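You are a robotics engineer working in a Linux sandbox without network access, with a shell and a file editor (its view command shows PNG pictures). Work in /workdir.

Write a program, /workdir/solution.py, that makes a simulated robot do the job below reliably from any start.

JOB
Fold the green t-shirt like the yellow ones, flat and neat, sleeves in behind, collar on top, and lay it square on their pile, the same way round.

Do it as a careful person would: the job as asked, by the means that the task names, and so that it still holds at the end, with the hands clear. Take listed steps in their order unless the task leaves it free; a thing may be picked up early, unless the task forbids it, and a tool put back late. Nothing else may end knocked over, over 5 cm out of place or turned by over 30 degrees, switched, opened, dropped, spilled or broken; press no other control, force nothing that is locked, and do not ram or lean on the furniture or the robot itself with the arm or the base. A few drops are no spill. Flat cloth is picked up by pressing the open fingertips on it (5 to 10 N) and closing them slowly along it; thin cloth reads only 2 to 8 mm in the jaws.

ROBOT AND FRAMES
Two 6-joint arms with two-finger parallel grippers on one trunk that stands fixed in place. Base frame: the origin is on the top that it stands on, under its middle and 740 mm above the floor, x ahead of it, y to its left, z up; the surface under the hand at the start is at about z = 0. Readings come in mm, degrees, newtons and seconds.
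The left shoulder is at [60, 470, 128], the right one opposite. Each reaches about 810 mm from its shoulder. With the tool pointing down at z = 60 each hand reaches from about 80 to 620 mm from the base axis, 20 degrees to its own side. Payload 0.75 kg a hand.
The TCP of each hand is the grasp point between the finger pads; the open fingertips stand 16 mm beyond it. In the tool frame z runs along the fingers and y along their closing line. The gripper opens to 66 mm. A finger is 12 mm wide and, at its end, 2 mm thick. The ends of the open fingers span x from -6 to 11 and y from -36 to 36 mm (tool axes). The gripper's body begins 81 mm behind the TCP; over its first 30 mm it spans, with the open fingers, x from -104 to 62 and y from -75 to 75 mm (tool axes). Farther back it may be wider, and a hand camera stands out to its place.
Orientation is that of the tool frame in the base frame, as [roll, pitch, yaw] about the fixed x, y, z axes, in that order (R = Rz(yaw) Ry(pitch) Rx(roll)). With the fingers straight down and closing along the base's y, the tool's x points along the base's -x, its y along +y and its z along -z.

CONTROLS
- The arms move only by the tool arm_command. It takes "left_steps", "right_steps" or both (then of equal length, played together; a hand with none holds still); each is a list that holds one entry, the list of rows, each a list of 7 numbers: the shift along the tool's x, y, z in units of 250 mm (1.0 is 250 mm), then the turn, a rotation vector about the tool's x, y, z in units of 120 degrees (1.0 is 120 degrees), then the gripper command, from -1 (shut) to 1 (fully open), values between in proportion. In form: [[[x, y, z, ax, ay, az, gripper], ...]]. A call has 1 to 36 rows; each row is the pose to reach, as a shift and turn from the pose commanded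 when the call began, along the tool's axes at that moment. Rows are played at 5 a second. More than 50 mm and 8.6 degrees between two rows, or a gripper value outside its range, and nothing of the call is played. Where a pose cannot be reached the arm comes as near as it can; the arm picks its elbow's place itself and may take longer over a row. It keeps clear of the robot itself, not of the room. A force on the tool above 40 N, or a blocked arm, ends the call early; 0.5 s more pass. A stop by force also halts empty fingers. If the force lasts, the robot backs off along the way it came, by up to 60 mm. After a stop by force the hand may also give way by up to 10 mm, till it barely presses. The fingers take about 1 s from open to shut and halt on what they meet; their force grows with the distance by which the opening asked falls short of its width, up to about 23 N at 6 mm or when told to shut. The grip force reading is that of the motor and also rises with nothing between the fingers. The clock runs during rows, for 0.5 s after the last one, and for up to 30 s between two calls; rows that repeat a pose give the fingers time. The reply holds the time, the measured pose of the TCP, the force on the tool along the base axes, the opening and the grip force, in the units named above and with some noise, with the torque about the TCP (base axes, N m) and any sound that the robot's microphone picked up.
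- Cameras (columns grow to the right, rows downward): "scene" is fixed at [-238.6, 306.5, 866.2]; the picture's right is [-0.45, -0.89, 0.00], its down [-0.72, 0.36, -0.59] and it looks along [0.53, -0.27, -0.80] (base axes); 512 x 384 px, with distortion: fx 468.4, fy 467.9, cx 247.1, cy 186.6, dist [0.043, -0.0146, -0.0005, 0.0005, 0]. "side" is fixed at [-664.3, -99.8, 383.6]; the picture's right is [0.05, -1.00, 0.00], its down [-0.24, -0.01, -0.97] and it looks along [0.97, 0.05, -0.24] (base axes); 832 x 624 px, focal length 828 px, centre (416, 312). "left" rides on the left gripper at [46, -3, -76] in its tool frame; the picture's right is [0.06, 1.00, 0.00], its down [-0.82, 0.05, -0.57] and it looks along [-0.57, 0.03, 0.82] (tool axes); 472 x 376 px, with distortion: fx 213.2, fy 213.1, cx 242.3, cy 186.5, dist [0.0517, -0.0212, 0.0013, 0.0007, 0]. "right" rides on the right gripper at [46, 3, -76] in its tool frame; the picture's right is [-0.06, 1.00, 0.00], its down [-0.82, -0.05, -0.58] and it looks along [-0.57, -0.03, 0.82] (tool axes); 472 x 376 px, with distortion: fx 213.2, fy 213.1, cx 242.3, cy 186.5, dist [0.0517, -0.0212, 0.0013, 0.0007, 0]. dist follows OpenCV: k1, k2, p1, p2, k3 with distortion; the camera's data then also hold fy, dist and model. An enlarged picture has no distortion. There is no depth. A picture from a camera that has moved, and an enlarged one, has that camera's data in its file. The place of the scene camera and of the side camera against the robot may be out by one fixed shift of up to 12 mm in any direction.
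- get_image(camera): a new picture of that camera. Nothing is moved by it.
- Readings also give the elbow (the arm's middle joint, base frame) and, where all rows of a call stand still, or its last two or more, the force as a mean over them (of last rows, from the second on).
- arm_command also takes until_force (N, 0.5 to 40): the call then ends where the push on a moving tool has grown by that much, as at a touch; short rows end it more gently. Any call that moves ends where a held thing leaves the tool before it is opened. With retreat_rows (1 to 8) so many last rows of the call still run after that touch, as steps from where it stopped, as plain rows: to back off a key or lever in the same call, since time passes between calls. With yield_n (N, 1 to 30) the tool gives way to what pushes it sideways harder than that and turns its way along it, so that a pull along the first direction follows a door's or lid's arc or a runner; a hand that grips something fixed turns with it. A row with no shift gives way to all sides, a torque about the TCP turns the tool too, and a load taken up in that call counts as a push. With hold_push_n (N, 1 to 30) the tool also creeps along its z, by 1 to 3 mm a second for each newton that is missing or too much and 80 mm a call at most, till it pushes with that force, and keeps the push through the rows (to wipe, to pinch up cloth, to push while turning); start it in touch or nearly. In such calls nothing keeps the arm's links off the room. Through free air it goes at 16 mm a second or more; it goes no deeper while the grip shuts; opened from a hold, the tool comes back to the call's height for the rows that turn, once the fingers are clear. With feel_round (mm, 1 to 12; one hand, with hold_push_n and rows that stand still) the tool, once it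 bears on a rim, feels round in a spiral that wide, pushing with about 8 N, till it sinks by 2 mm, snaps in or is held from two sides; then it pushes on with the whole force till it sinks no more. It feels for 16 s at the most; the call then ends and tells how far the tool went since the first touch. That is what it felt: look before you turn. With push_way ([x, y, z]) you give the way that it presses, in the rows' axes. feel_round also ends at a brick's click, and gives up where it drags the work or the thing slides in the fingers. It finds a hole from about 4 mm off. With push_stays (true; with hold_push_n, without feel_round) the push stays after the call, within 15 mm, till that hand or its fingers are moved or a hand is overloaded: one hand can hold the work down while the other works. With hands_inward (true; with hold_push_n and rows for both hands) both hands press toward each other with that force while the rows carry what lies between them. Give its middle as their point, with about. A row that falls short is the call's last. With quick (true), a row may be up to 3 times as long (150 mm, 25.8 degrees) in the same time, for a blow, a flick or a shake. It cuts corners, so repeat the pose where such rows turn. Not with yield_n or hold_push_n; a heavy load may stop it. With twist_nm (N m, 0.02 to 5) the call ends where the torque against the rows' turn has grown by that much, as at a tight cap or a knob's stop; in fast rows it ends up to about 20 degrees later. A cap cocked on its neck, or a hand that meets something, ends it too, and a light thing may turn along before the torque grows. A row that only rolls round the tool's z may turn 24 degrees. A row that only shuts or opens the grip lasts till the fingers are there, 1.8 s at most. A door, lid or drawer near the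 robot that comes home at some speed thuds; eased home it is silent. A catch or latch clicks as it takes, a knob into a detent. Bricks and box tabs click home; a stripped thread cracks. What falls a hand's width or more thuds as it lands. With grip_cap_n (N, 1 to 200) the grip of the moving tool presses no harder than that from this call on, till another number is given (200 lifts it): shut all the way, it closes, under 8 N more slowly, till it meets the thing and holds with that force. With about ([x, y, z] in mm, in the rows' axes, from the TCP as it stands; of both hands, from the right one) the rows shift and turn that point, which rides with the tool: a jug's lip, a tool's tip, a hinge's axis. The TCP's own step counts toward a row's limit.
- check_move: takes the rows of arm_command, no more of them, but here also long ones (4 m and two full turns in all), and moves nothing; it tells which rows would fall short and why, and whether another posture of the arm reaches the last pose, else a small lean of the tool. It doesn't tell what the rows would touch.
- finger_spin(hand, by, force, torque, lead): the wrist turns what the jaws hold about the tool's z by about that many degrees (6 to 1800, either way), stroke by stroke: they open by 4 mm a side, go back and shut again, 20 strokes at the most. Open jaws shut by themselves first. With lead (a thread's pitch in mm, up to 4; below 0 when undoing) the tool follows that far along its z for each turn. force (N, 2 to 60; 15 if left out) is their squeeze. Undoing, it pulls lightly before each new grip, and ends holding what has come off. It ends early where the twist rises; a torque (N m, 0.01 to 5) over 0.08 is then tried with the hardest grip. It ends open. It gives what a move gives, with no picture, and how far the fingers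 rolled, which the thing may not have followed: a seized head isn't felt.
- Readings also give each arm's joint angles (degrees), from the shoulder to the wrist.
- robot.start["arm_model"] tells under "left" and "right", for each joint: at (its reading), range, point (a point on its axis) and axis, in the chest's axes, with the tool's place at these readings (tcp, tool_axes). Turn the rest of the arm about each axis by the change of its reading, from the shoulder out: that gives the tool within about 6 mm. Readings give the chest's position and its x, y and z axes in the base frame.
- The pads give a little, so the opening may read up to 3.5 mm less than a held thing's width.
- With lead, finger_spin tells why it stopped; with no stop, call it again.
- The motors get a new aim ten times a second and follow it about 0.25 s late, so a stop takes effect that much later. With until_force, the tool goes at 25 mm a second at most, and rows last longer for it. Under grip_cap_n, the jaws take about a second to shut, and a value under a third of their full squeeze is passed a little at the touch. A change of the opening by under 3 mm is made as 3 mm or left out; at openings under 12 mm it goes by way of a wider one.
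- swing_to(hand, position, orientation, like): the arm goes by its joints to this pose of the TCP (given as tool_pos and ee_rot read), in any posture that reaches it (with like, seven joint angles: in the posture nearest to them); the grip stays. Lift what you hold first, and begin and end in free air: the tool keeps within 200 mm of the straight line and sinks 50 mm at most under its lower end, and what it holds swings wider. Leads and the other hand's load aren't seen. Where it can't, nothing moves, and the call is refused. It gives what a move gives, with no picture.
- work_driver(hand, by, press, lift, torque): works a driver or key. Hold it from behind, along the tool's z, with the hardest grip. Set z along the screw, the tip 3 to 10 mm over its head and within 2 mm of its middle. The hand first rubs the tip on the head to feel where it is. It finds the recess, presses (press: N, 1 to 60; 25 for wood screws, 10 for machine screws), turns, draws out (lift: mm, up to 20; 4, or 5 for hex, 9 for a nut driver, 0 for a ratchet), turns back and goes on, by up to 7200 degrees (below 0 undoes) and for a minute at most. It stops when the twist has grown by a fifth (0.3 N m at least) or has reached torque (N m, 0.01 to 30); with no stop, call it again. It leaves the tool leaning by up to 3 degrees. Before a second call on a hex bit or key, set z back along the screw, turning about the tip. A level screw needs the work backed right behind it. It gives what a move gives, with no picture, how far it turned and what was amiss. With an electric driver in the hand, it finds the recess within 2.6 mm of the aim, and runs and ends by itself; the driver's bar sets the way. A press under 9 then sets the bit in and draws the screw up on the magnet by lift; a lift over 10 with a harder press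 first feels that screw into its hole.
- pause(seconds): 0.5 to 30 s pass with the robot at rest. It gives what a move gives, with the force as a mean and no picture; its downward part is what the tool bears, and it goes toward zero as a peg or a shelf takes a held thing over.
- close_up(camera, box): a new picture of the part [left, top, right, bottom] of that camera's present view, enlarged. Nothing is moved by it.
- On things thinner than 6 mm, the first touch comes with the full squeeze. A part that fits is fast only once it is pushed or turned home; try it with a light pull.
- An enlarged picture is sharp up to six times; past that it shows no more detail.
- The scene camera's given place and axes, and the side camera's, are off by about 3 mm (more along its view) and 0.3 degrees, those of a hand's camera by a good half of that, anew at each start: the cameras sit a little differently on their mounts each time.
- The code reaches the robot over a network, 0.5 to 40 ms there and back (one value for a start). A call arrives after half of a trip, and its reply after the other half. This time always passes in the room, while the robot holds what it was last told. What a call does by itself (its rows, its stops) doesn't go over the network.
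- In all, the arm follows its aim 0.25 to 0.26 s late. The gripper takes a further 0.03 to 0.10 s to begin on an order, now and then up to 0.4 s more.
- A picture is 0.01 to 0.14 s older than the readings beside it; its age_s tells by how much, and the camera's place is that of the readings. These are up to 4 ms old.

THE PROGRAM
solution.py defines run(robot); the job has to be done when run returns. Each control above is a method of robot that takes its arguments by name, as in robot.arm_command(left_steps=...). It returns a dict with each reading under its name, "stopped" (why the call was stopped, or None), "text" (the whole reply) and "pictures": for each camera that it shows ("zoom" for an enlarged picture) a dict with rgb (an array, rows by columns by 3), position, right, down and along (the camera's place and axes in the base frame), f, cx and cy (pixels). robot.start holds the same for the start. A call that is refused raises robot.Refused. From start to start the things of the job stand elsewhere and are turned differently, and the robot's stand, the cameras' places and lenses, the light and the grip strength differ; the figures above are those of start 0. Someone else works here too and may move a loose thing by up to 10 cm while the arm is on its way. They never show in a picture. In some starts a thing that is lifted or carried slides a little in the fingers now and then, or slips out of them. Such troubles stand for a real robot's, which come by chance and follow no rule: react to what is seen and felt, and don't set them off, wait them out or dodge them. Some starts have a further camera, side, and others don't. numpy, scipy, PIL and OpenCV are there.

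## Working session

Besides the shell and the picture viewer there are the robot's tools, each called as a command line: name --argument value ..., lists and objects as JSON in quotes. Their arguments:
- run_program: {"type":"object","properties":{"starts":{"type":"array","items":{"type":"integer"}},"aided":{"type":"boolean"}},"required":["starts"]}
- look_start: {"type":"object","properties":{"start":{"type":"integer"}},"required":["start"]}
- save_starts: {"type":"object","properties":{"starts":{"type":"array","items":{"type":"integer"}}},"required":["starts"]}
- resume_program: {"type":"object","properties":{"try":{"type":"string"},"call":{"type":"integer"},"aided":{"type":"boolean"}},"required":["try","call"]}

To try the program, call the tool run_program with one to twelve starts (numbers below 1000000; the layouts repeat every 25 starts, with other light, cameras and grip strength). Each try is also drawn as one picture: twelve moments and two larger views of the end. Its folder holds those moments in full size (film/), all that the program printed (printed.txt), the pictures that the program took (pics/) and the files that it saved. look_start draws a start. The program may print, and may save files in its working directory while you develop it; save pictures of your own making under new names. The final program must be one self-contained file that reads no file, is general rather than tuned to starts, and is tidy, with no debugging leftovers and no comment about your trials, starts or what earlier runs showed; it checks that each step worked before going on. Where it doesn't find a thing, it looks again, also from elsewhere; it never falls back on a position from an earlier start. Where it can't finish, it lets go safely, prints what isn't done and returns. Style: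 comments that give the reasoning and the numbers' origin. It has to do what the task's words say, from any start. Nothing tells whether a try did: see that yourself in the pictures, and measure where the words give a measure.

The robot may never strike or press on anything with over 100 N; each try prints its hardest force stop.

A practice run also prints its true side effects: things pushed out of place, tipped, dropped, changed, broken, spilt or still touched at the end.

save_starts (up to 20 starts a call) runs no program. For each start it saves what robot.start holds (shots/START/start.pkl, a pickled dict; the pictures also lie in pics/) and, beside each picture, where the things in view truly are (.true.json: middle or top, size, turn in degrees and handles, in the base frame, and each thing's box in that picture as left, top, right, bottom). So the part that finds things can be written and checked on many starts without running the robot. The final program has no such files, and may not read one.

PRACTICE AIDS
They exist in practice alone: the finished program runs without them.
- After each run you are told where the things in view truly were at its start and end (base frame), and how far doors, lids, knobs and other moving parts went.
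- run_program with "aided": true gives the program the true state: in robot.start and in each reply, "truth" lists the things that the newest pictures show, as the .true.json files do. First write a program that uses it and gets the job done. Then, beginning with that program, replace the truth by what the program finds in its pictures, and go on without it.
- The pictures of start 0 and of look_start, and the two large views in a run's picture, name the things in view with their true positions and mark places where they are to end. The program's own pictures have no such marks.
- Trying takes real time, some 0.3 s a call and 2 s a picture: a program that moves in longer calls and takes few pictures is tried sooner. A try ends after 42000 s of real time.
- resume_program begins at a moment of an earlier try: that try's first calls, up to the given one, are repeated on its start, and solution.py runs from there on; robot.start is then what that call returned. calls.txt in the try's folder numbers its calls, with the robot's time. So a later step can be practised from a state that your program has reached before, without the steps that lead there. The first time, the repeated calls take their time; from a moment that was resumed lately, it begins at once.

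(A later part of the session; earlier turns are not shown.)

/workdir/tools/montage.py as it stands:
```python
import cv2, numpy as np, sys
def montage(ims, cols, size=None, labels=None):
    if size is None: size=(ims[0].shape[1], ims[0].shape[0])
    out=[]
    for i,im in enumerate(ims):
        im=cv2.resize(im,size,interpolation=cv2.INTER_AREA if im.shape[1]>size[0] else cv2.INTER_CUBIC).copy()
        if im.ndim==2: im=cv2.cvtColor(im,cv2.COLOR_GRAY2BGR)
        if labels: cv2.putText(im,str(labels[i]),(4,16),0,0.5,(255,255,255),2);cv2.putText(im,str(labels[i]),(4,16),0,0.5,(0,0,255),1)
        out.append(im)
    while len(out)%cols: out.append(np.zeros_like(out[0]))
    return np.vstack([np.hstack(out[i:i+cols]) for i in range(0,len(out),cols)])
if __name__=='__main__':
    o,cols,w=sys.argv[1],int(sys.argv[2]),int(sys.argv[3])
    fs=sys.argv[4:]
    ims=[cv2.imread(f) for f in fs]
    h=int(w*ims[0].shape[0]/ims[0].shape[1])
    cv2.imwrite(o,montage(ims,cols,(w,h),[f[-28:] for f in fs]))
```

View /workdir/view/a.png

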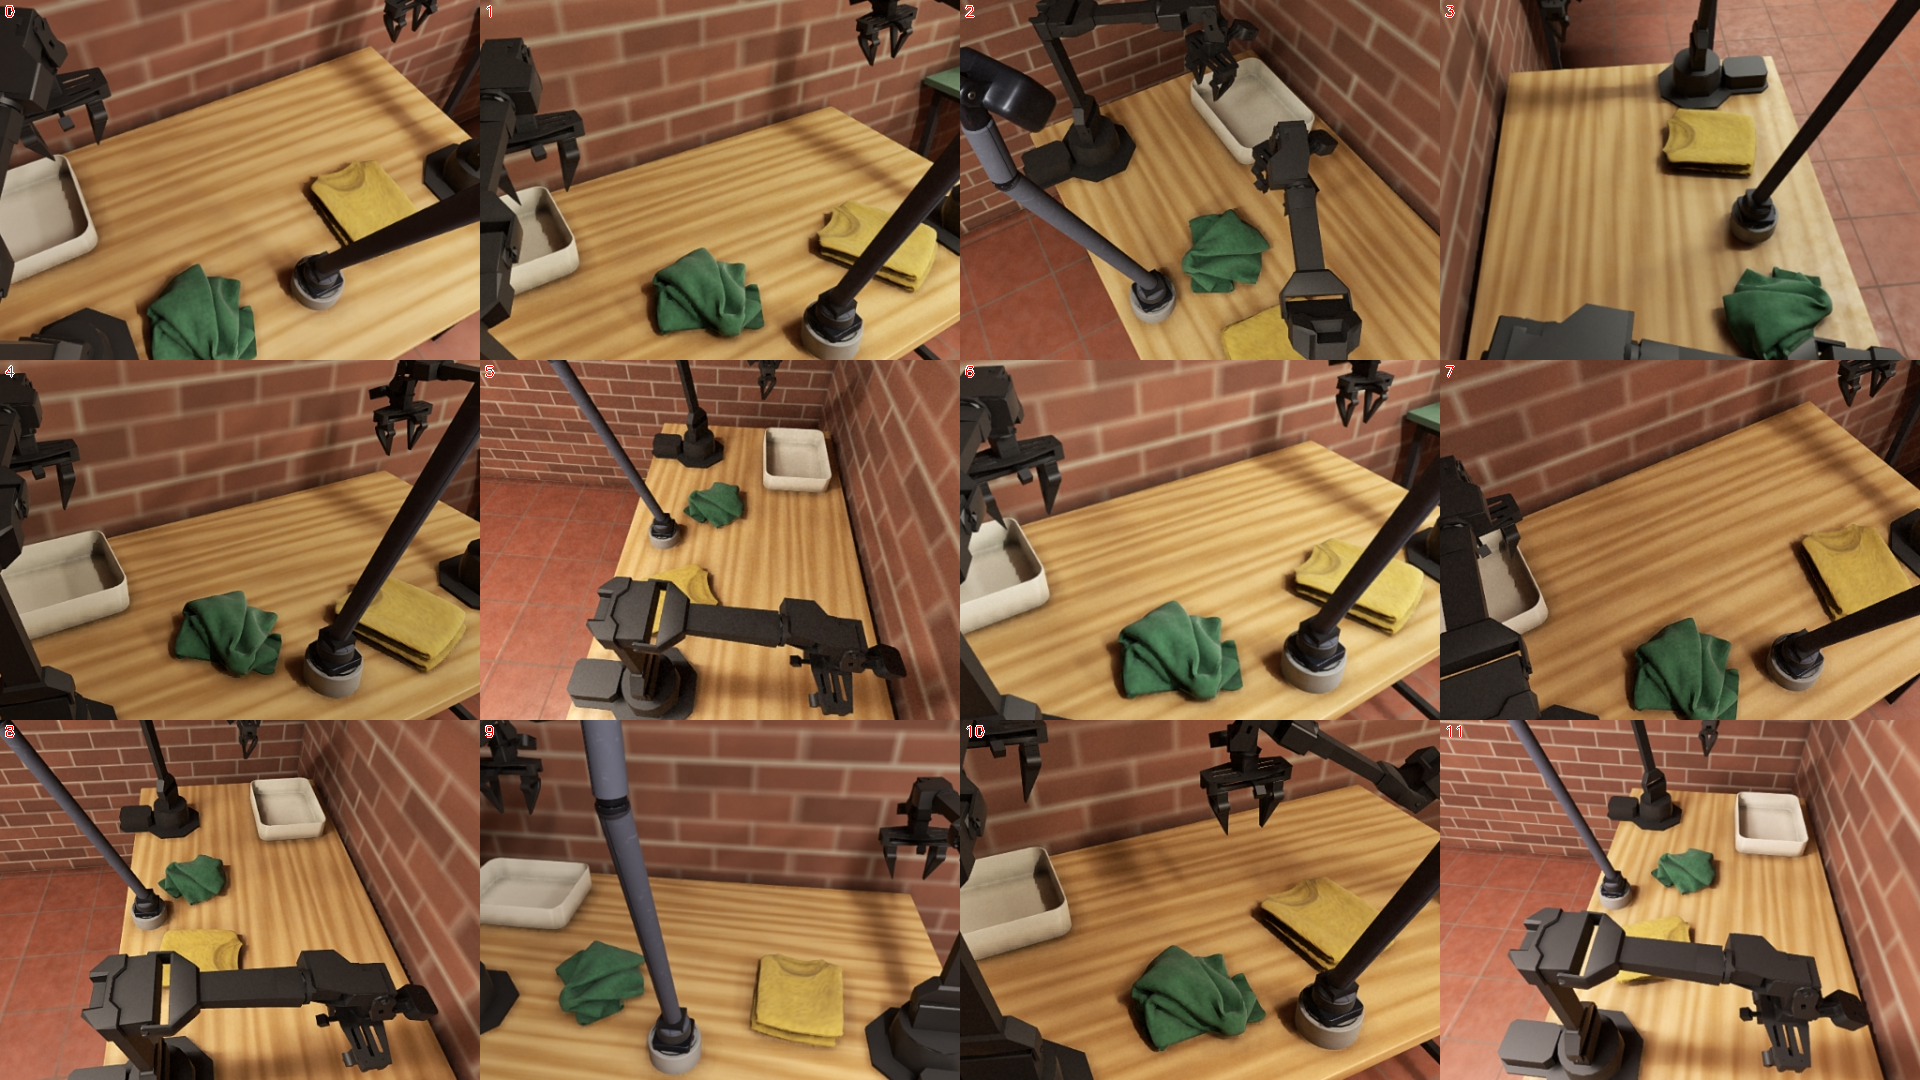

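View /workdir/view/b.png

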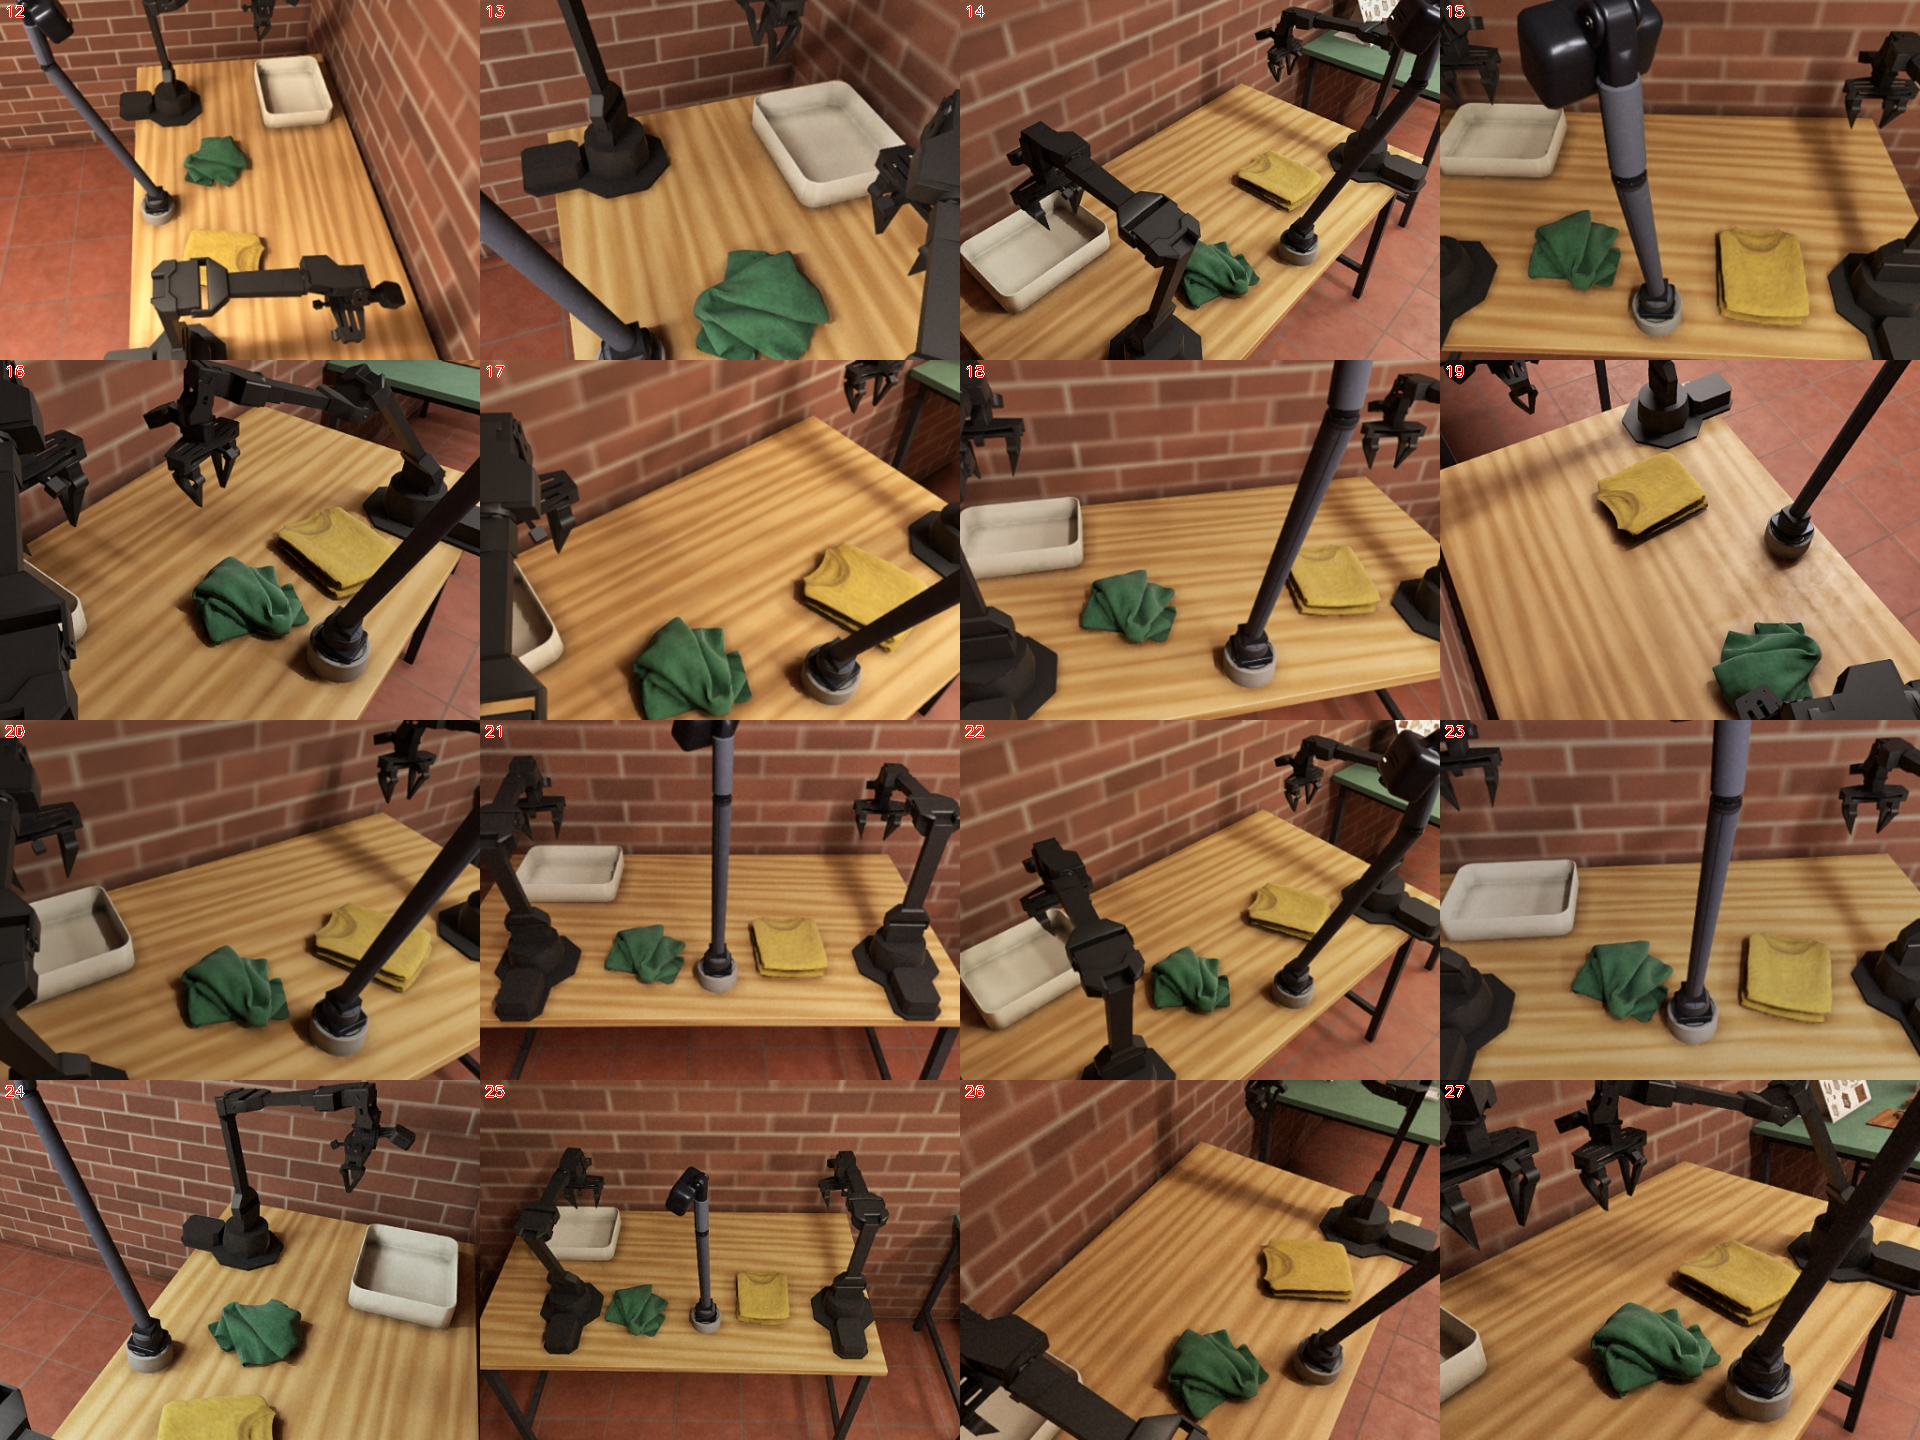

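```bash
cd /workdir; python3 - <<'E'
import pickle,json,cv2,sys,numpy as np
for i in range(25):
    s=pickle.load(open(f'shots/{i}/start.pkl','rb'))
    for c in s['pictures']:
        t=[t for t in json.load(open(f'shots/{i}/pics/000_{c}.true.json'))['things'] if 'green' in t['name']]
        if t:
            t=t[0];c=np.array(t['centre']);c[2]=0
            print(i,(np.array(t['own_corners'])-c).astype(int).tolist(),(np.array(t['neck'])-c).astype(int).tolist(), s['pictures']['side']['position'], s['pictures']['side']['rgb'].shape, s['pictures']['left']['f'],s['pictures']['left']['rgb'].shape);break
E
python3 tools/montage.py view/a.png 4 480 shots/{1,2,3,4,5,6,7,8,9,10,11,12}/pics/000_side.png
```

```text
0 [[30, -47, 3], [-6, 3, 2], [57, 41, 1], [-108, -59, 2]] [-41, 41, 2] [-664.3  -99.8  383.6] (624, 832, 3) 213.2 (376, 472, 3)
1 [[25, -50, 3], [-6, 4, 2], [61, 35, 1], [-113, -48, 2]] [-36, 45, 2] [351.9 802.7 500.2] (624, 832, 3) 213.2 (376, 472, 3)
2 [[24, -50, 3], [-6, 4, 2], [62, 33, 1], [-114, -46, 2]] [-35, 45, 2] [-316.6  640.2  421.6] (624, 832, 3) 213.2 (376, 472, 3)
3 [[31, -46, 3], [-7, 3, 2], [56, 43, 1], [-107, -62, 2]] [-42, 40, 2] [-709.8  126.6  334.3] (624, 832, 3) 213.2 (376, 472, 3)
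4 [[13, -54, 3], [-5, 5, 2], [67, 20, 1], [-121, -21, 2]] [-25, 51, 2] [353.2 844.7 410.7] (624, 832, 3) 213.2 (376, 472, 3)
5 [[19, -53, 3], [-5, 4, 2], [65, 26, 1], [-118, -33, 2]] [-30, 49, 2] [-578.6  372.6  486.9] (624, 832, 3) 213.2 (376, 472, 3)
6 [[26, -49, 3], [-6, 4, 2], [61, 36, 1], [-113, -49, 2]] [-37, 44, 2] [-680.9  -66.4  347.7] (624, 832, 3) 213.2 (376, 472, 3)
7 [[16, -53, 3], [-5, 5, 2], [66, 24, 1], [-120, -27, 2]] [-28, 51, 2] [-660.6 -185.1  513.8] (624, 832, 3) 213.2 (376, 472, 3)
8 [[3, -56, 3], [-4, 6, 2], [70, 7, 1], [-123, 1, 2]] [-16, 55, 2] [-482.7  529.   325.5] (624, 832, 3) 213.2 (376, 472, 3)
9 [[1, -56, 3], [-4, 6, 2], [70, 5, 1], [-123, 5, 2]] [-14, 56, 2] [-381.   594.7  560.3] (624, 832, 3) 213.2 (376, 472, 3)
10 [[42, -37, 3], [-7, 1, 2], [43, 55, 1], [-87, -87, 2]] [-51, 27, 2] [-603.1  920.7  387.8] (624, 832, 3) 213.2 (376, 472, 3)
11 [[10, -54, 3], [-4, 6, 2], [68, 17, 1], [-122, -14, 2]] [-22, 53, 2] [233.  804.2 360.6] (624, 832, 3) 213.2 (376, 472, 3)
12 [[28, -48, 3], [-6, 3, 2], [58, 39, 1], [-110, -56, 2]] [-40, 42, 2] [-664.8  364.9  361.5] (624, 832, 3) 213.2 (376, 472, 3)
13 [[17, -53, 3], [-5, 5, 2], [66, 24, 1], [-119, -28, 2]] [-28, 50, 2] [-475.1  463.3  376.6] (624, 832, 3) 213.2 (376, 472, 3)
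14 [[30, -47, 3], [-6, 3, 2], [57, 41, 1], [-108, -59, 2]] [-41, 41, 2] [-1015.2   -83.    657.1] (624, 832, 3) 213.2 (376, 472, 3)
15 [[41, -37, 3], [-7, 1, 2], [43, 55, 1], [-88, -87, 2]] [-51, 27, 2] [-1033.7   101.1   442.5] (624, 832, 3) 213.2 (376, 472, 3)
16 [[18, -52, 3], [-5, 5, 2], [66, 26, 1], [-119, -30, 2]] [-29, 50, 2] [-281.5 -829.8  389.6] (624, 832, 3) 213.2 (376, 472, 3)
17 [[29, -47, 3], [-6, 3, 2], [58, 40, 1], [-109, -57, 2]] [-40, 41, 2] [-924.4  440.1  488. ] (624, 832, 3) 213.2 (376, 472, 3)
18 [[28, -48, 3], [-6, 3, 2], [58, 39, 1], [-110, -55, 2]] [-40, 42, 2] [ 174.2 -931.1  392.6] (624, 832, 3) 213.2 (376, 472, 3)
19 [[24, -50, 3], [-6, 4, 2], [62, 34, 1], [-114, -46, 2]] [-36, 45, 2] [-622.7  137.2  530.9] (624, 832, 3) 213.2 (376, 472, 3)
20 [[30, -47, 3], [-6, 3, 2], [57, 41, 1], [-108, -59, 2]] [-41, 41, 2] [-1068.5    92.5   540.9] (624, 832, 3) 213.2 (376, 472, 3)
21 [[33, -45, 3], [-7, 3, 2], [54, 44, 1], [-104, -67, 2]] [-44, 38, 2] [-940.5  586.9  494. ] (624, 832, 3) 213.2 (376, 472, 3)
22 [[15, -54, 3], [-5, 5, 2], [67, 22, 1], [-120, -23, 2]] [-26, 51, 2] [-928.1  331.4  681.9] (624, 832, 3) 213.2 (376, 472, 3)
23 [[21, -51, 3], [-5, 5, 2], [64, 30, 1], [-116, -39, 2]] [-33, 48, 2] [-308.6  782.6  377.8] (624, 832, 3) 213.2 (376, 472, 3)
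24 [[12, -55, 3], [-4, 5, 2], [68, 18, 1], [-121, -19, 2]] [-24, 52, 2] [-393.2  682.9  373.9] (624, 832, 3) 213.2 (376, 472, 3)
```

View /workdir/view/a.png

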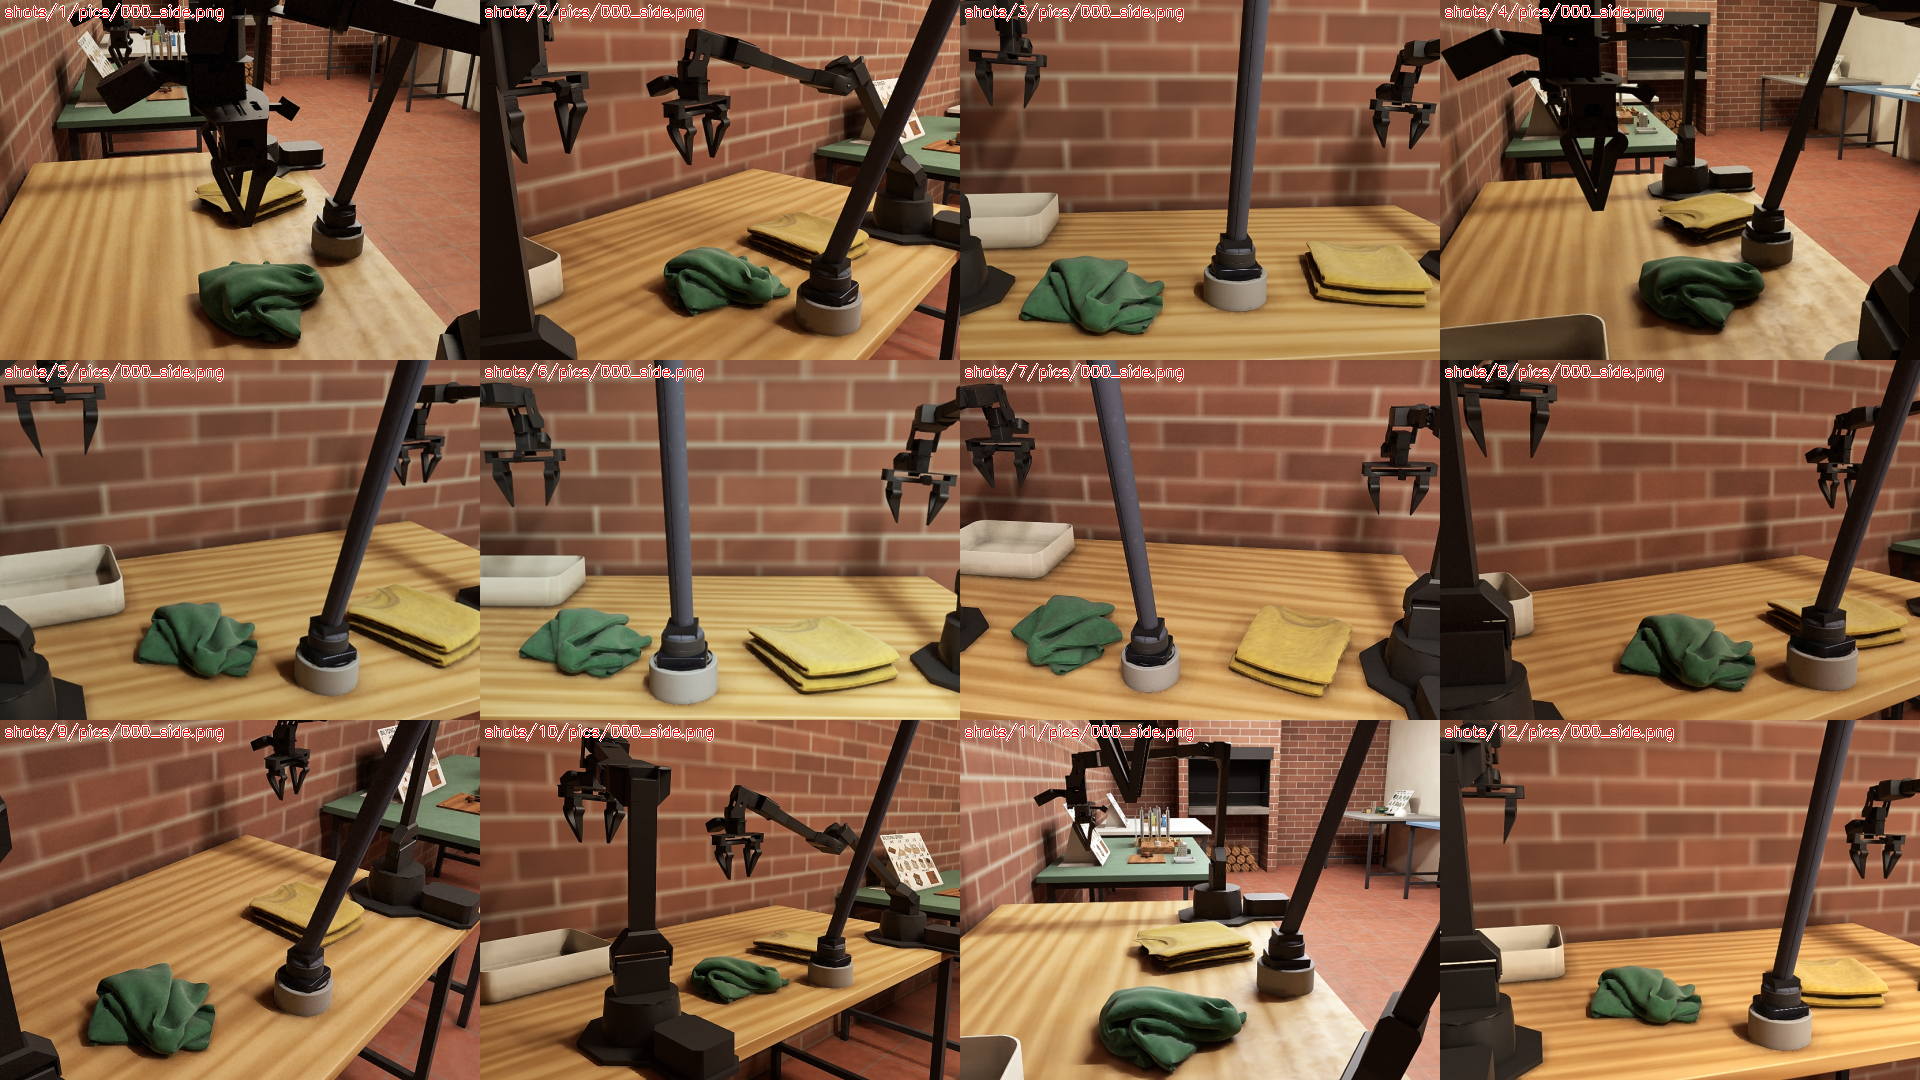

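```bash
cd /workdir; cat > tools/cam.py <<'E'
import numpy as np, cv2, json
def project(cam,P):
    P=np.asarray(P,float); d=P-np.asarray(cam['position'],float)
    z=d@np.asarray(cam['along'],float)
    zz=np.where(z>1,z,1)
    x=d@np.asarray(cam['right'],float)/zz; y=d@np.asarray(cam['down'],float)/zz
    ok=z>1
    if cam.get('dist') is not None:
        k1,k2,p1,p2,k3=cam['dist']; r2=x*x+y*y; ok=ok&(r2<2.6); g=1+k1*r2+k2*r2*r2+k3*r2**3
        x,y=x*g+2*p1*x*y+p2*(r2+2*x*x), y*g+p1*(r2+2*y*y)+2*p2*x*y
    u=cam['f']*x+cam['cx']; v=cam.get('fy',cam['f'])*y+cam['cy']
    return np.stack([np.where(ok,u,-1e4),np.where(ok,v,-1e4)],-1)
def ortho(cam,img,z=0,xr=(-250,750),yr=(-750,800),res=2):
    xs=np.arange(xr[1],xr[0],-res); ys=np.arange(yr[1],yr[0],-res)
    X,Y=np.meshgrid(xs,ys,indexing='ij')
    uv=project(cam,np.stack([X,Y,np.full(X.shape,z)],-1)).astype(np.float32)
    return cv2.remap(img,uv[...,0],uv[...,1],cv2.INTER_LINEAR)
def grid(im,xr=(-250,750),yr=(-750,800),res=2,step=100):
    im=im.copy()
    for x in range(-1000,1000,step):
        r=int((xr[1]-x)/res)
        if 0<=r<im.shape[0]:
            im[r,::4]=255; cv2.putText(im,str(x),(2,r-2),0,0.35,(255,255,255),1)
    for y in range(-1000,1000,step):
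        c=int((yr[1]-y)/res)
        if 0<=c<im.shape[1]:
            im[::4,c]=255; cv2.putText(im,str(y),(c+2,10),0,0.35,(255,255,255),1)
    return im
def load(p):
    p=p.replace('.png','')
    return json.load(open(p+'.json')), cv2.imread(p+'.png')
E
python3 - <<'E'
import sys; sys.path.insert(0,'tools')
from cam import *; from montage import montage
ims=[];L=[12,21,25,5,14,22]
for i in L:
    c,im=load(f'shots/{i}/pics/000_scene')
    ims.append(grid(ortho(c,im)))
cv2.imwrite('view/a.png',montage(ims,2,None,L))
E
```

```text
(no output)
```

View /workdir/view/a.png

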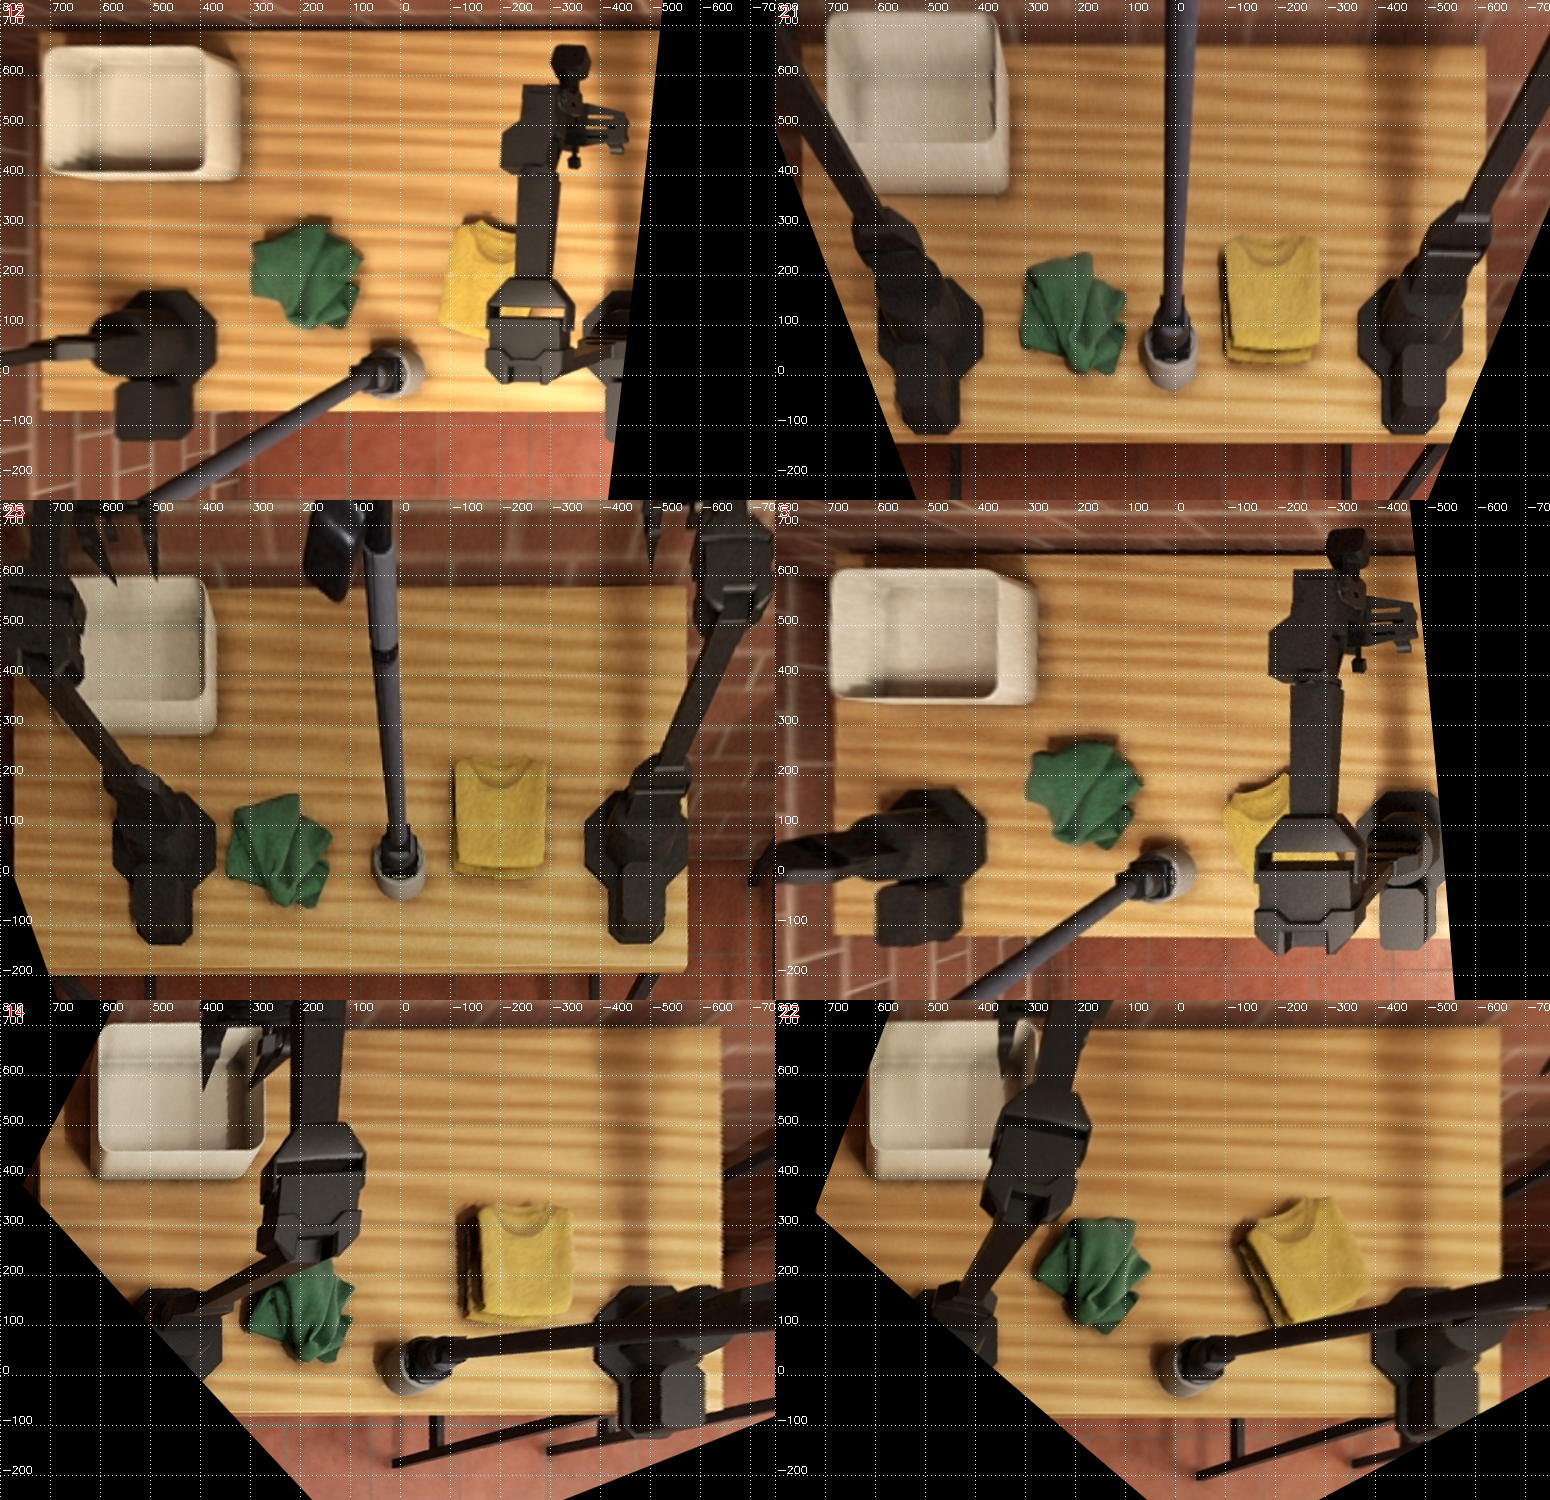

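```bash
cd /workdir; mkdir -p exp; cat > exp/base0.py <<'E'
import numpy as np, cv2, time, json, pickle, os
from scipy.spatial.transform import Rotation as Rot, Slerp

def down(yaw=0.0, tilt=0.0):
    """fingers down; yaw 0 = closing along base y, camera behind. tilt>0: fingers lean toward the camera's looking side"""
    return (Rot.from_euler('z', yaw, degrees=True) * Rot.from_euler('y', -tilt, degrees=True) * Rot.from_euler('xyz', [180, 0, 180], degrees=True))

class Bot:
    def __init__(s, robot):
        s.r = robot; s.last = robot.start
        s.cmd = {h: s.meas(h) for h in ('left', 'right')}
        s.grip = {h: float(np.clip(s.last[h + '_gripper_width'] / 33 - 1, -1, 1)) if s.last[h + '_gripper_width'] > 15 else -1.0 for h in ('left', 'right')}
    def meas(s, h):
        return np.array(s.last[h + '_tool_pos'], float), Rot.from_euler('xyz', s.last[h + '_ee_rot'], degrees=True)
    def row(s, h, p, R, g):
        p0, R0 = s.cmd[h]
        return list(R0.inv().apply(p - p0) / 250) + list(np.degrees((R0.inv() * R).as_rotvec()) / 120) + [float(g)]
    def play(s, paths, **kw):
        n = len(next(iter(paths.values())))
        for i in range(0, n, 36):
            a = {h + '_steps': [[s.row(h, *w) for w in P[i:i + 36]]] for h, P in paths.items()}
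            t = time.time()
            s.last = s.r.arm_command(**a, **kw)
            for h, P in paths.items():
                w = P[i:i + 36][-1]
                s.cmd[h] = (np.array(w[0], float), w[1]); s.grip[h] = w[2]
                if s.last['stopped']: s.cmd[h] = s.meas(h)
            print('t=%.1f real %.1f' % (s.last['time'], time.time() - t), s.last['stopped'], list(s.last.get('pictures', {})))
            for h in paths:
                print('   ', h, 'cmd', np.round(s.cmd[h][0]), 'at', s.last[h + '_tool_pos'], s.last[h + '_ee_rot'], 'F', s.last[h + '_ft_force'], 'w', s.last[h + '_gripper_width'], s.last[h + '_grip_force'], s.last[h + '_joint angles'])
            if s.last['stopped']: print(s.last['text']); break
        return s.last
    def go(s, step=40, hold=0, n=None, **kw):
        T = {h: kw.pop(h) for h in ('left', 'right') if h in kw}
        N = 1; full = {}
        for h, t in T.items():
            t = list(t) + [None] * 3
            p = s.cmd[h][0] if t[0] is None else np.array(t[0], float)
            R = s.cmd[h][1] if t[1] is None else t[1]
            g = s.grip[h] if t[2] is None else t[2]
            full[h] = (p, R, g)
            N = max(N, int(np.ceil(np.linalg.norm(p - s.cmd[h][0]) / step)), int(np.ceil(np.degrees((s.cmd[h][1].inv() * R).magnitude()) / 8.3)))
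        N = max(N, n or 0)
        paths = {}
        for h, (p, R, g) in full.items():
            p0, R0 = s.cmd[h]; rv = (R0.inv() * R).as_rotvec()
            paths[h] = [(p0 + (p - p0) * k / N, R0 * Rot.from_rotvec(rv * k / N), s.grip[h] + (g - s.grip[h]) * k / N) for k in range(1, N + 1)]
            paths[h] += [paths[h][-1]] * hold
        return s.play(paths, **kw)
    def pic(s, c):
        t = time.time(); r = s.r.get_image(camera=c); print('pic', c, 'real %.1f' % (time.time() - t), r.get('time'))
        s.truth = r.get('truth')
        return r['pictures'][c]
    def shirt(s):
        for t in s.truth or []:
            if 'green' in t['name']: return t
E
cat exp/base0.py > solution.py; cat >> solution.py <<'E'

def run(robot):
    print(os.getcwd(), dir(robot), robot.start.get('truth'))
    b = Bot(robot)
    g = [t for t in (robot.start['truth']['things'] if isinstance(robot.start['truth'],dict) else robot.start['truth']) if 'green' in t['name']][0]
    c = np.array(g['centre'])
    b.go(left=([c[0], c[1], 220], down(-75, -10)), right=([330,-330,300], down(40,-15)))
    print(b.last['text'], b.last.keys())
    b.pic('left'); b.pic('right')
    r = robot.close_up(camera='scene', box=[180,200,340,360]); print(r['text'], {k:(v if k!='rgb' else v.shape) for k,v in r['pictures']['zoom'].items()})
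    b.go(left=([c[0], c[1], 90], down(-75)))
    b.pic('left')
    b.go(left=([c[0], c[1], 30],), step=15)
    b.pic('left')
    b.go(left=(None, None, -1), n=6, hold=2)
    b.pic('left')
    b.go(left=([c[0], c[1], 250],))
    b.pic('side'); print(b.truth)
    b.go(left=([300, 50, 450], down(-60)))
    b.pic('side');b.pic('scene'); b.pic('right'); print(b.truth)
    print(robot.check_move(left_steps=[[[0,0,-0.4,0,0,0,-1],[0,0,-0.8,0,0,0,-1]]])['text'])
E
```

```text
(no output)
```

run_program --starts '[1]' --aided true

```text
start 1: the program ran to its end; ended at 12 s after 17 calls; force stops 0; side effects: school tee is still touched; picture: runs/004_start1/film.png
truly, at the start (base frame, mm): green t-shirt middle [191.0, 145.0, 22.0], its own corners (two of the hem, then the upper outer ends) [[216.0, 95.0, 3.0], [185.0, 149.0, 2.0], [252.0, 180.0, 1.0], [78.0, 97.0, 2.0]], the middle of its top edge [155.0, 190.0, 2.0], 22% lying open; shallow washing basket middle [500.0, 470.0, 35.0], turned -90.0 degrees; folded yellow t-shirt middle [128.0, -239.0, 31.0], turned -63.0 degrees
truly, at the end (base frame, mm): green t-shirt middle [248.0, 104.0, 237.0], its own corners (two of the hem, then the upper outer ends) [[293.0, 37.0, 150.0], [260.0, 88.0, 215.0], [299.0, 104.0, 167.0], [207.0, 94.0, 51.0]], the middle of its top edge [253.0, 130.0, 162.0], 14% lying open; folded yellow t-shirt middle [128.0, -239.0, 31.0], turned -63.0 degrees; folded yellow t-shirt middle [125.0, -240.0, 10.0], turned -65.0 degrees
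 'age_s': 0.081, 'rgb': (384, 512, 3)}
t=4.0 real 3.6 None []
    left cmd [191. 145.  90.] at [192.8, 143.8, 90.9] [179.5, -0.4, 104.8] F [0.3, -3.8, 2.4] w 66.0 0.1 [68.1, 4.7, 0.0, 111.3, -0.6, 64.4, -6.9]
pic left real 0.9 None
t=5.3 real 39.2 None []
    left cmd [191. 145.  30.] at [193.2, 142.0, 36.0] [179.5, 0.6, 104.7] F [0.1, -1.7, 6.3] w 66.0 0.0 [68.1, 9.9, 0.0, 116.5, -0.5, 53.0, -6.9]
pic left real 1.7 None
t=8.8 real 154.2 None []
    left cmd [191. 145.  30.] at [192.9, 143.2, 33.2] [179.5, 0.5, 104.7] F [0.0, -1.3, 4.4] w 7.6 23.1 [68.1, 10.1, 0.0, 116.8, -0.5, 52.7, -6.9]
pic left real 1.3 None
t=10.5 real 53.4 None []
    left cmd [191. 145. 250.] at [192.3, 143.8, 236.9] [179.7, -2.1, 104.9] F [0.0, 0.1, -5.1] w 7.6 22.4 [68.2, -0.1, 0.0, 88.4, -0.5, 93.7, -7.0]
pic side real 2.9 None
[{'name': 'green t-shirt', 'centre': [190.0, 150.0, 124.0], 'corners': [[236.0, 58.0, 50.0], [240.0, 240.0, 88.0], [193.0, 247.0, 27.0], [85.0, 115.0, 5.0]], 'top_z': 244.0, 'own_corners': [[234.0, 65.0, 40.0], [200.0, 136.0, 99.0], [249.0, 144.0, 54.0], [89.0, 126.0, 1.0]], 'lies_open': 0.16, 'neck': [201.0, 175.0, 47.0]}, {'name': 'folded yellow t-shirt', 'centre': [128.0, -239.0, 31.0], 'size': [189.0, 229.0, 21.0], 'yaw': -63.0, 'tilt': 0, 'foot_top_z': [21.0, 42.0]}, {'name': 'folded yellow t-shirt', 'centre': [125.0, -240.0, 10.0], 'size': [189.0, 229.0, 21.0], 'yaw': -65.0, 'tilt': 0, 'foot_top_z': [-2.0, 22.0]}]
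t=11.9 real 28.8 None []
    left cmd [300.  50. 450.] at [246.1, 95.0, 352.3] [179.7, -0.2, 112.4] F [-5.8, 10.8, -10.8] w 7.6 22.6 [63.8, 23.4, 0.0, 31.5, -0.4, 125.3, -4.1]
pic side real 1.7 None
pic scene real 1.7 None
pic right real 1.7 None
[{'name': 'green t-shirt', 'centre': [248.0, 103.0, 237.0], 'corners': [[216.0, 24.0, 175.0], [320.0, 43.0, 308.0], [278.0, 198.0, 202.0], [155.0, 111.0, 167.0]], 'top_z': 359.0, 'own_corners': [[294.0, 37.0, 150.0], [260.0, 87.0, 215.0], [299.0, 104.0, 167.0], [207.0, 92.0, 51.0]], 'lies_open': 0.13, 'neck': [253.0, 129.0, 162.0]}, {'name': 'folded yellow t-shirt', 'centre': [128.0, -239.0, 31.0], 'size': [189.0, 229.0, 21.0], 'yaw': -63.0, 'tilt': 0, 'foot_top_z': [21.0, 42.0]}, {'name': 'folded yellow t-shirt', 'centre': [125.0, -240.0, 10.0], 'size': [189.0, 229.0, 21.0], 'yaw': -65.0, 'tilt': 0, 'foot_top_z': [-2.0, 22.0]}]
left hand would fall short: row 1, 2 (row 1: joint 5 at its end (1 is at the shoulder); short by 99.0 mm and 0.0 degrees; no clear posture reaches the last pose from here)
```

```bash
cd /workdir; ls runs/004_start1 runs/004_start1/*/; cat runs/004_start1/calls.txt; head -c 5000 runs/004_start1/printed.txt
```

```text
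runs/004_start1:
calls.txt
film
film.png
pics
printed.txt
solution.py

runs/004_start1/film/:
00_0s.png
01_0s.png
02_5s.png
03_5s.png
04_5s.png
05_11s.png
06_11s.png
07_12s.png
08_12s.png
09_12s.png
10_12s.png
11_12s.png

runs/004_start1/pics/:
000_left.json
000_left.png
000_right.json
000_right.png
000_scene.json
000_scene.png
000_side.json
000_side.png
002_left.json
002_left.png
003_right.json
003_right.png
004_zoom.json
004_zoom.png
006_left.json
006_left.png
009_left.json
009_left.png
011_left.json
011_left.png
014_side.json
014_side.png
016_side.json
016_side.png
017_scene.json
017_scene.png
018_right.json
018_right.png
1 2.6 s arm_command
2 2.6 s get_image
3 2.6 s get_image
4 2.6 s close_up
5 4.0 s arm_command
6 4.0 s get_image
7 5.3 s arm_command
8 5.3 s get_image
9 8.8 s arm_command
10 8.8 s get_image
11 10.5 s arm_command
12 10.5 s get_image
13 11.9 s arm_command
14 11.9 s get_image
15 11.9 s get_image
16 11.9 s get_image
17 12.0 s check_move
/workdir/runs/004_start1 ['Refused', '__class__', '__delattr__', '__dict__', '__dir__', '__doc__', '__eq__', '__firstlineno__', '__format__', '__ge__', '__getattr__', '__getattribute__', '__getstate__', '__gt__', '__hash__', '__init__', '__init_subclass__', '__le__', '__lt__', '__module__', '__ne__', '__new__', '__reduce__', '__reduce_ex__', '__repr__', '__setattr__', '__sizeof__', '__static_attributes__', '__str__', '__subclasshook__', '__weakref__', '_answer', '_n', 'start'] [{'name': 'green t-shirt', 'centre': [191.0, 145.0, 22.0], 'corners': [[212.0, 35.0, 15.0], [286.0, 152.0, 16.0], [156.0, 250.0, 11.0], [77.0, 86.0, 5.0]], 'top_z': 65.0, 'own_corners': [[216.0, 95.0, 3.0], [185.0, 149.0, 2.0], [252.0, 180.0, 1.0], [78.0, 97.0, 2.0]], 'lies_open': 0.22, 'neck': [155.0, 190.0, 2.0]}, {'name': 'shallow washing basket',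 'centre': [500.0, 470.0, 35.0], 'size': [310.0, 240.0, 70.0], 'yaw': -90.0, 'tilt': 0, 'foot_top_z': [0.0, 70.0]}, {'name': 'folded yellow t-shirt', 'centre': [128.0, -239.0, 31.0], 'size': [189.0, 229.0, 21.0], 'yaw': -63.0, 'tilt': 0, 'foot_top_z': [21.0, 42.0]}]
t=2.6 real 6.5 None []
    left cmd [191. 145. 220.] at [191.4, 147.5, 218.9] [179.6, -10.2, 105.7] F [-2.5, 6.9, -4.1] w 66.0 0.0 [68.7, 4.6, 0.0, 86.7, -1.4, 98.9, -5.8]
    right cmd [ 330. -330.  300.] at [328.5, -331.8, 300.1] [-179.6, -14.9, -140.7] F [-6.3, -3.6, -6.1] w 66.0 0.1 [29.2, 0.0, 0.0, 77.5, -3.4, 117.2, -11.3]
time: 2.6
left_tool_pos: [191.4, 147.5, 218.9]
left_ee_rot: [179.6, -10.2, 105.7]
left_ft_force: [-2.5, 6.9, -4.1]
left_ft_torque: [-0.15, -0.04, 0.03]
left_gripper_width: 66.0
left_grip_force: 0.0
left_joint angles: [68.7, 4.6, 0.0, 86.7, -1.4, 98.9, -5.8]
left_elbow: [90.0, 392.1, 422.0]
right_tool_pos: [328.5, -331.8, 300.1]
right_ee_rot: [-179.6, -14.9, -140.7]
right_ft_force: [-6.3, -3.6, -6.1]
right_ft_torque: [0.09, -0.11, 0.0]
right_gripper_width: 66.0
right_grip_force: 0.1
right_joint angles: [29.2, 0.0, 0.0, 77.5, -3.4, 117.2, -11.3]
right_elbow: [112.0, -441.1, 428.0]
left joints allow a turn about the tool's z of: [160.0, -180.0]
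right joints allow a turn about the tool's z of: [180.0, -160.0]
chest position: [0.0, -0.1, 127.8]
chest axes: [[1.0, 0.0, 0.0], [0.0, 1.0, 0.0], [0.0, 0.0, 1.0]] dict_keys(['stopped', 'text', 'time', 'left_tool_pos', 'left_ee_rot', 'left_ft_force', 'left_ft_torque', 'left_gripper_width', 'left_grip_force', 'left_joint angles', 'left_elbow', 'right_tool_pos', 'right_ee_rot', 'right_ft_force', 'right_ft_torque', 'right_gripper_width', 'right_grip_force', 'right_joint angles', 'right_elbow', "left joints allow a turn about the tool's z of", "right joints allow a turn about the tool's z of", 'chest position', 'chest axes', 'truth', 'pictures'])
pic left real 1.1 None
pic right real 0.9 None
2.41 times; it has an f, cx and cy of its own {'position': array([-363.8,  456.9,  730.3]), 'right': array([-0.5126, -0.8586,  0.    ]), 'down': array([-0.4877,  0.2912, -0.823 ]), 'along': array([ 0.7067, -0.4219, -0.568 ]), 'f': 1260.2, 'cx': 224.9, 'cy': -32.3, 'age_s': 0.081, 'rgb': (384, 512, 3)}
t=4.0 real 3.6 None []
    left cmd [191. 145.  90.] at [192.8, 143.8, 90.9] [179.5, -0.4, 104.8] F [0.3, -3.8, 2.4] w 66.0 0.1 [68.1, 4.7, 0.0, 111.3, -0.6, 64.4, -6.9]
pic left real 0.9 None
t=5.3 real 39.2 None []
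    left cmd [191. 145.  30.] at [193.2, 142.0, 36.0] [179.5, 0.6, 104.7] F [0.1, -1.7, 6.3] w 66.0 0.0 [68.1, 9.9, 0.0, 116.5, -0.5, 53.0, -6.9]
pic left real 1.7 None
t=8.8 real 154.2 None []
    left cmd [191. 145.  30.] at [192.9, 143.2, 33.2] [179.5, 0.5, 104.7] F [0.0, -1.3, 4.4] w 7.6 23.1 [68.1, 10.1, 0.0, 116.8, -0.5, 52.7, -6.9]
pic left real 1.3 None
t=10.5 real 53.4 None []
    left cmd [191. 145. 250.] at [192.3, 143.8, 236.9] [179.7, -2.1, 104.9] F [0.0, 0.1, -5.1] w 7.6 22.4 [68.2, -0.1, 0.0, 88.4, -0.5, 93.7, -7.0]
pic side real 2.9 None
[{'name': 'green t-shirt', 'centre': [190.0, 150.0, 124.0], 'corners': [[236.0, 58.0, 50.0], [240.0, 240.0, 88.0], [193.0, 247.0, 27.0], [85.0, 115.0, 5.0]], 'top_z': 244.0, 'own_corners': [[234.0, 65.0, 40.0], [200.0, 136.0, 99.0], [249.0, 144.0, 54.0], [89.0, 126.0, 1.0]], 'lies_open': 0.16, 'neck': [201.0, 175.0, 47.0]}, {'name': 'folded yellow t-shirt', 'centre': [128.0, -239.0, 31.0], 'size': [189.0, 229.0, 21.0], 'yaw': -63.0, 'tilt': 0, 'foot_top_z': [21.0, 42.0]}, {'name': 'folded yellow t-shirt', 'centre': [125.0, -240.0, 10.0], 'size': [189.0, 229.0, 21.0], 'yaw': -65.0, 'tilt': 0, 'foot_top_z': [-2.0, 22.0]}]
t=11.9 real 28.8 None []
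    left cmd [300.  50. 450.] at [246.1, 95.0, 352.3] [179.7, -0.2, 112.4] F [-5.8, 10.8, -10.8] w 7.6 22.6 [63.8, 23.4, 0.0, 31.5, -0.4, 125.3, -4.1]
pic side real 1.7 None
pic scene real 1.7 None
pic right real 1.7 None
[{'name': 'green t-shirt', 'centre': [248.0, 103.0, 237.0], 'corners': [[216.0, 24.0, 175.0], [320.0, 43.0, 308.0], [278.0, 198.0, 202.0], [155.0, 111.0, 167.0]], 'top_z': 359.0, 'own_corners': [[294.0, 37.0, 150.0], [260.0, 87.0, 215.0], [299.0, 104.0, 167.0], [20
```

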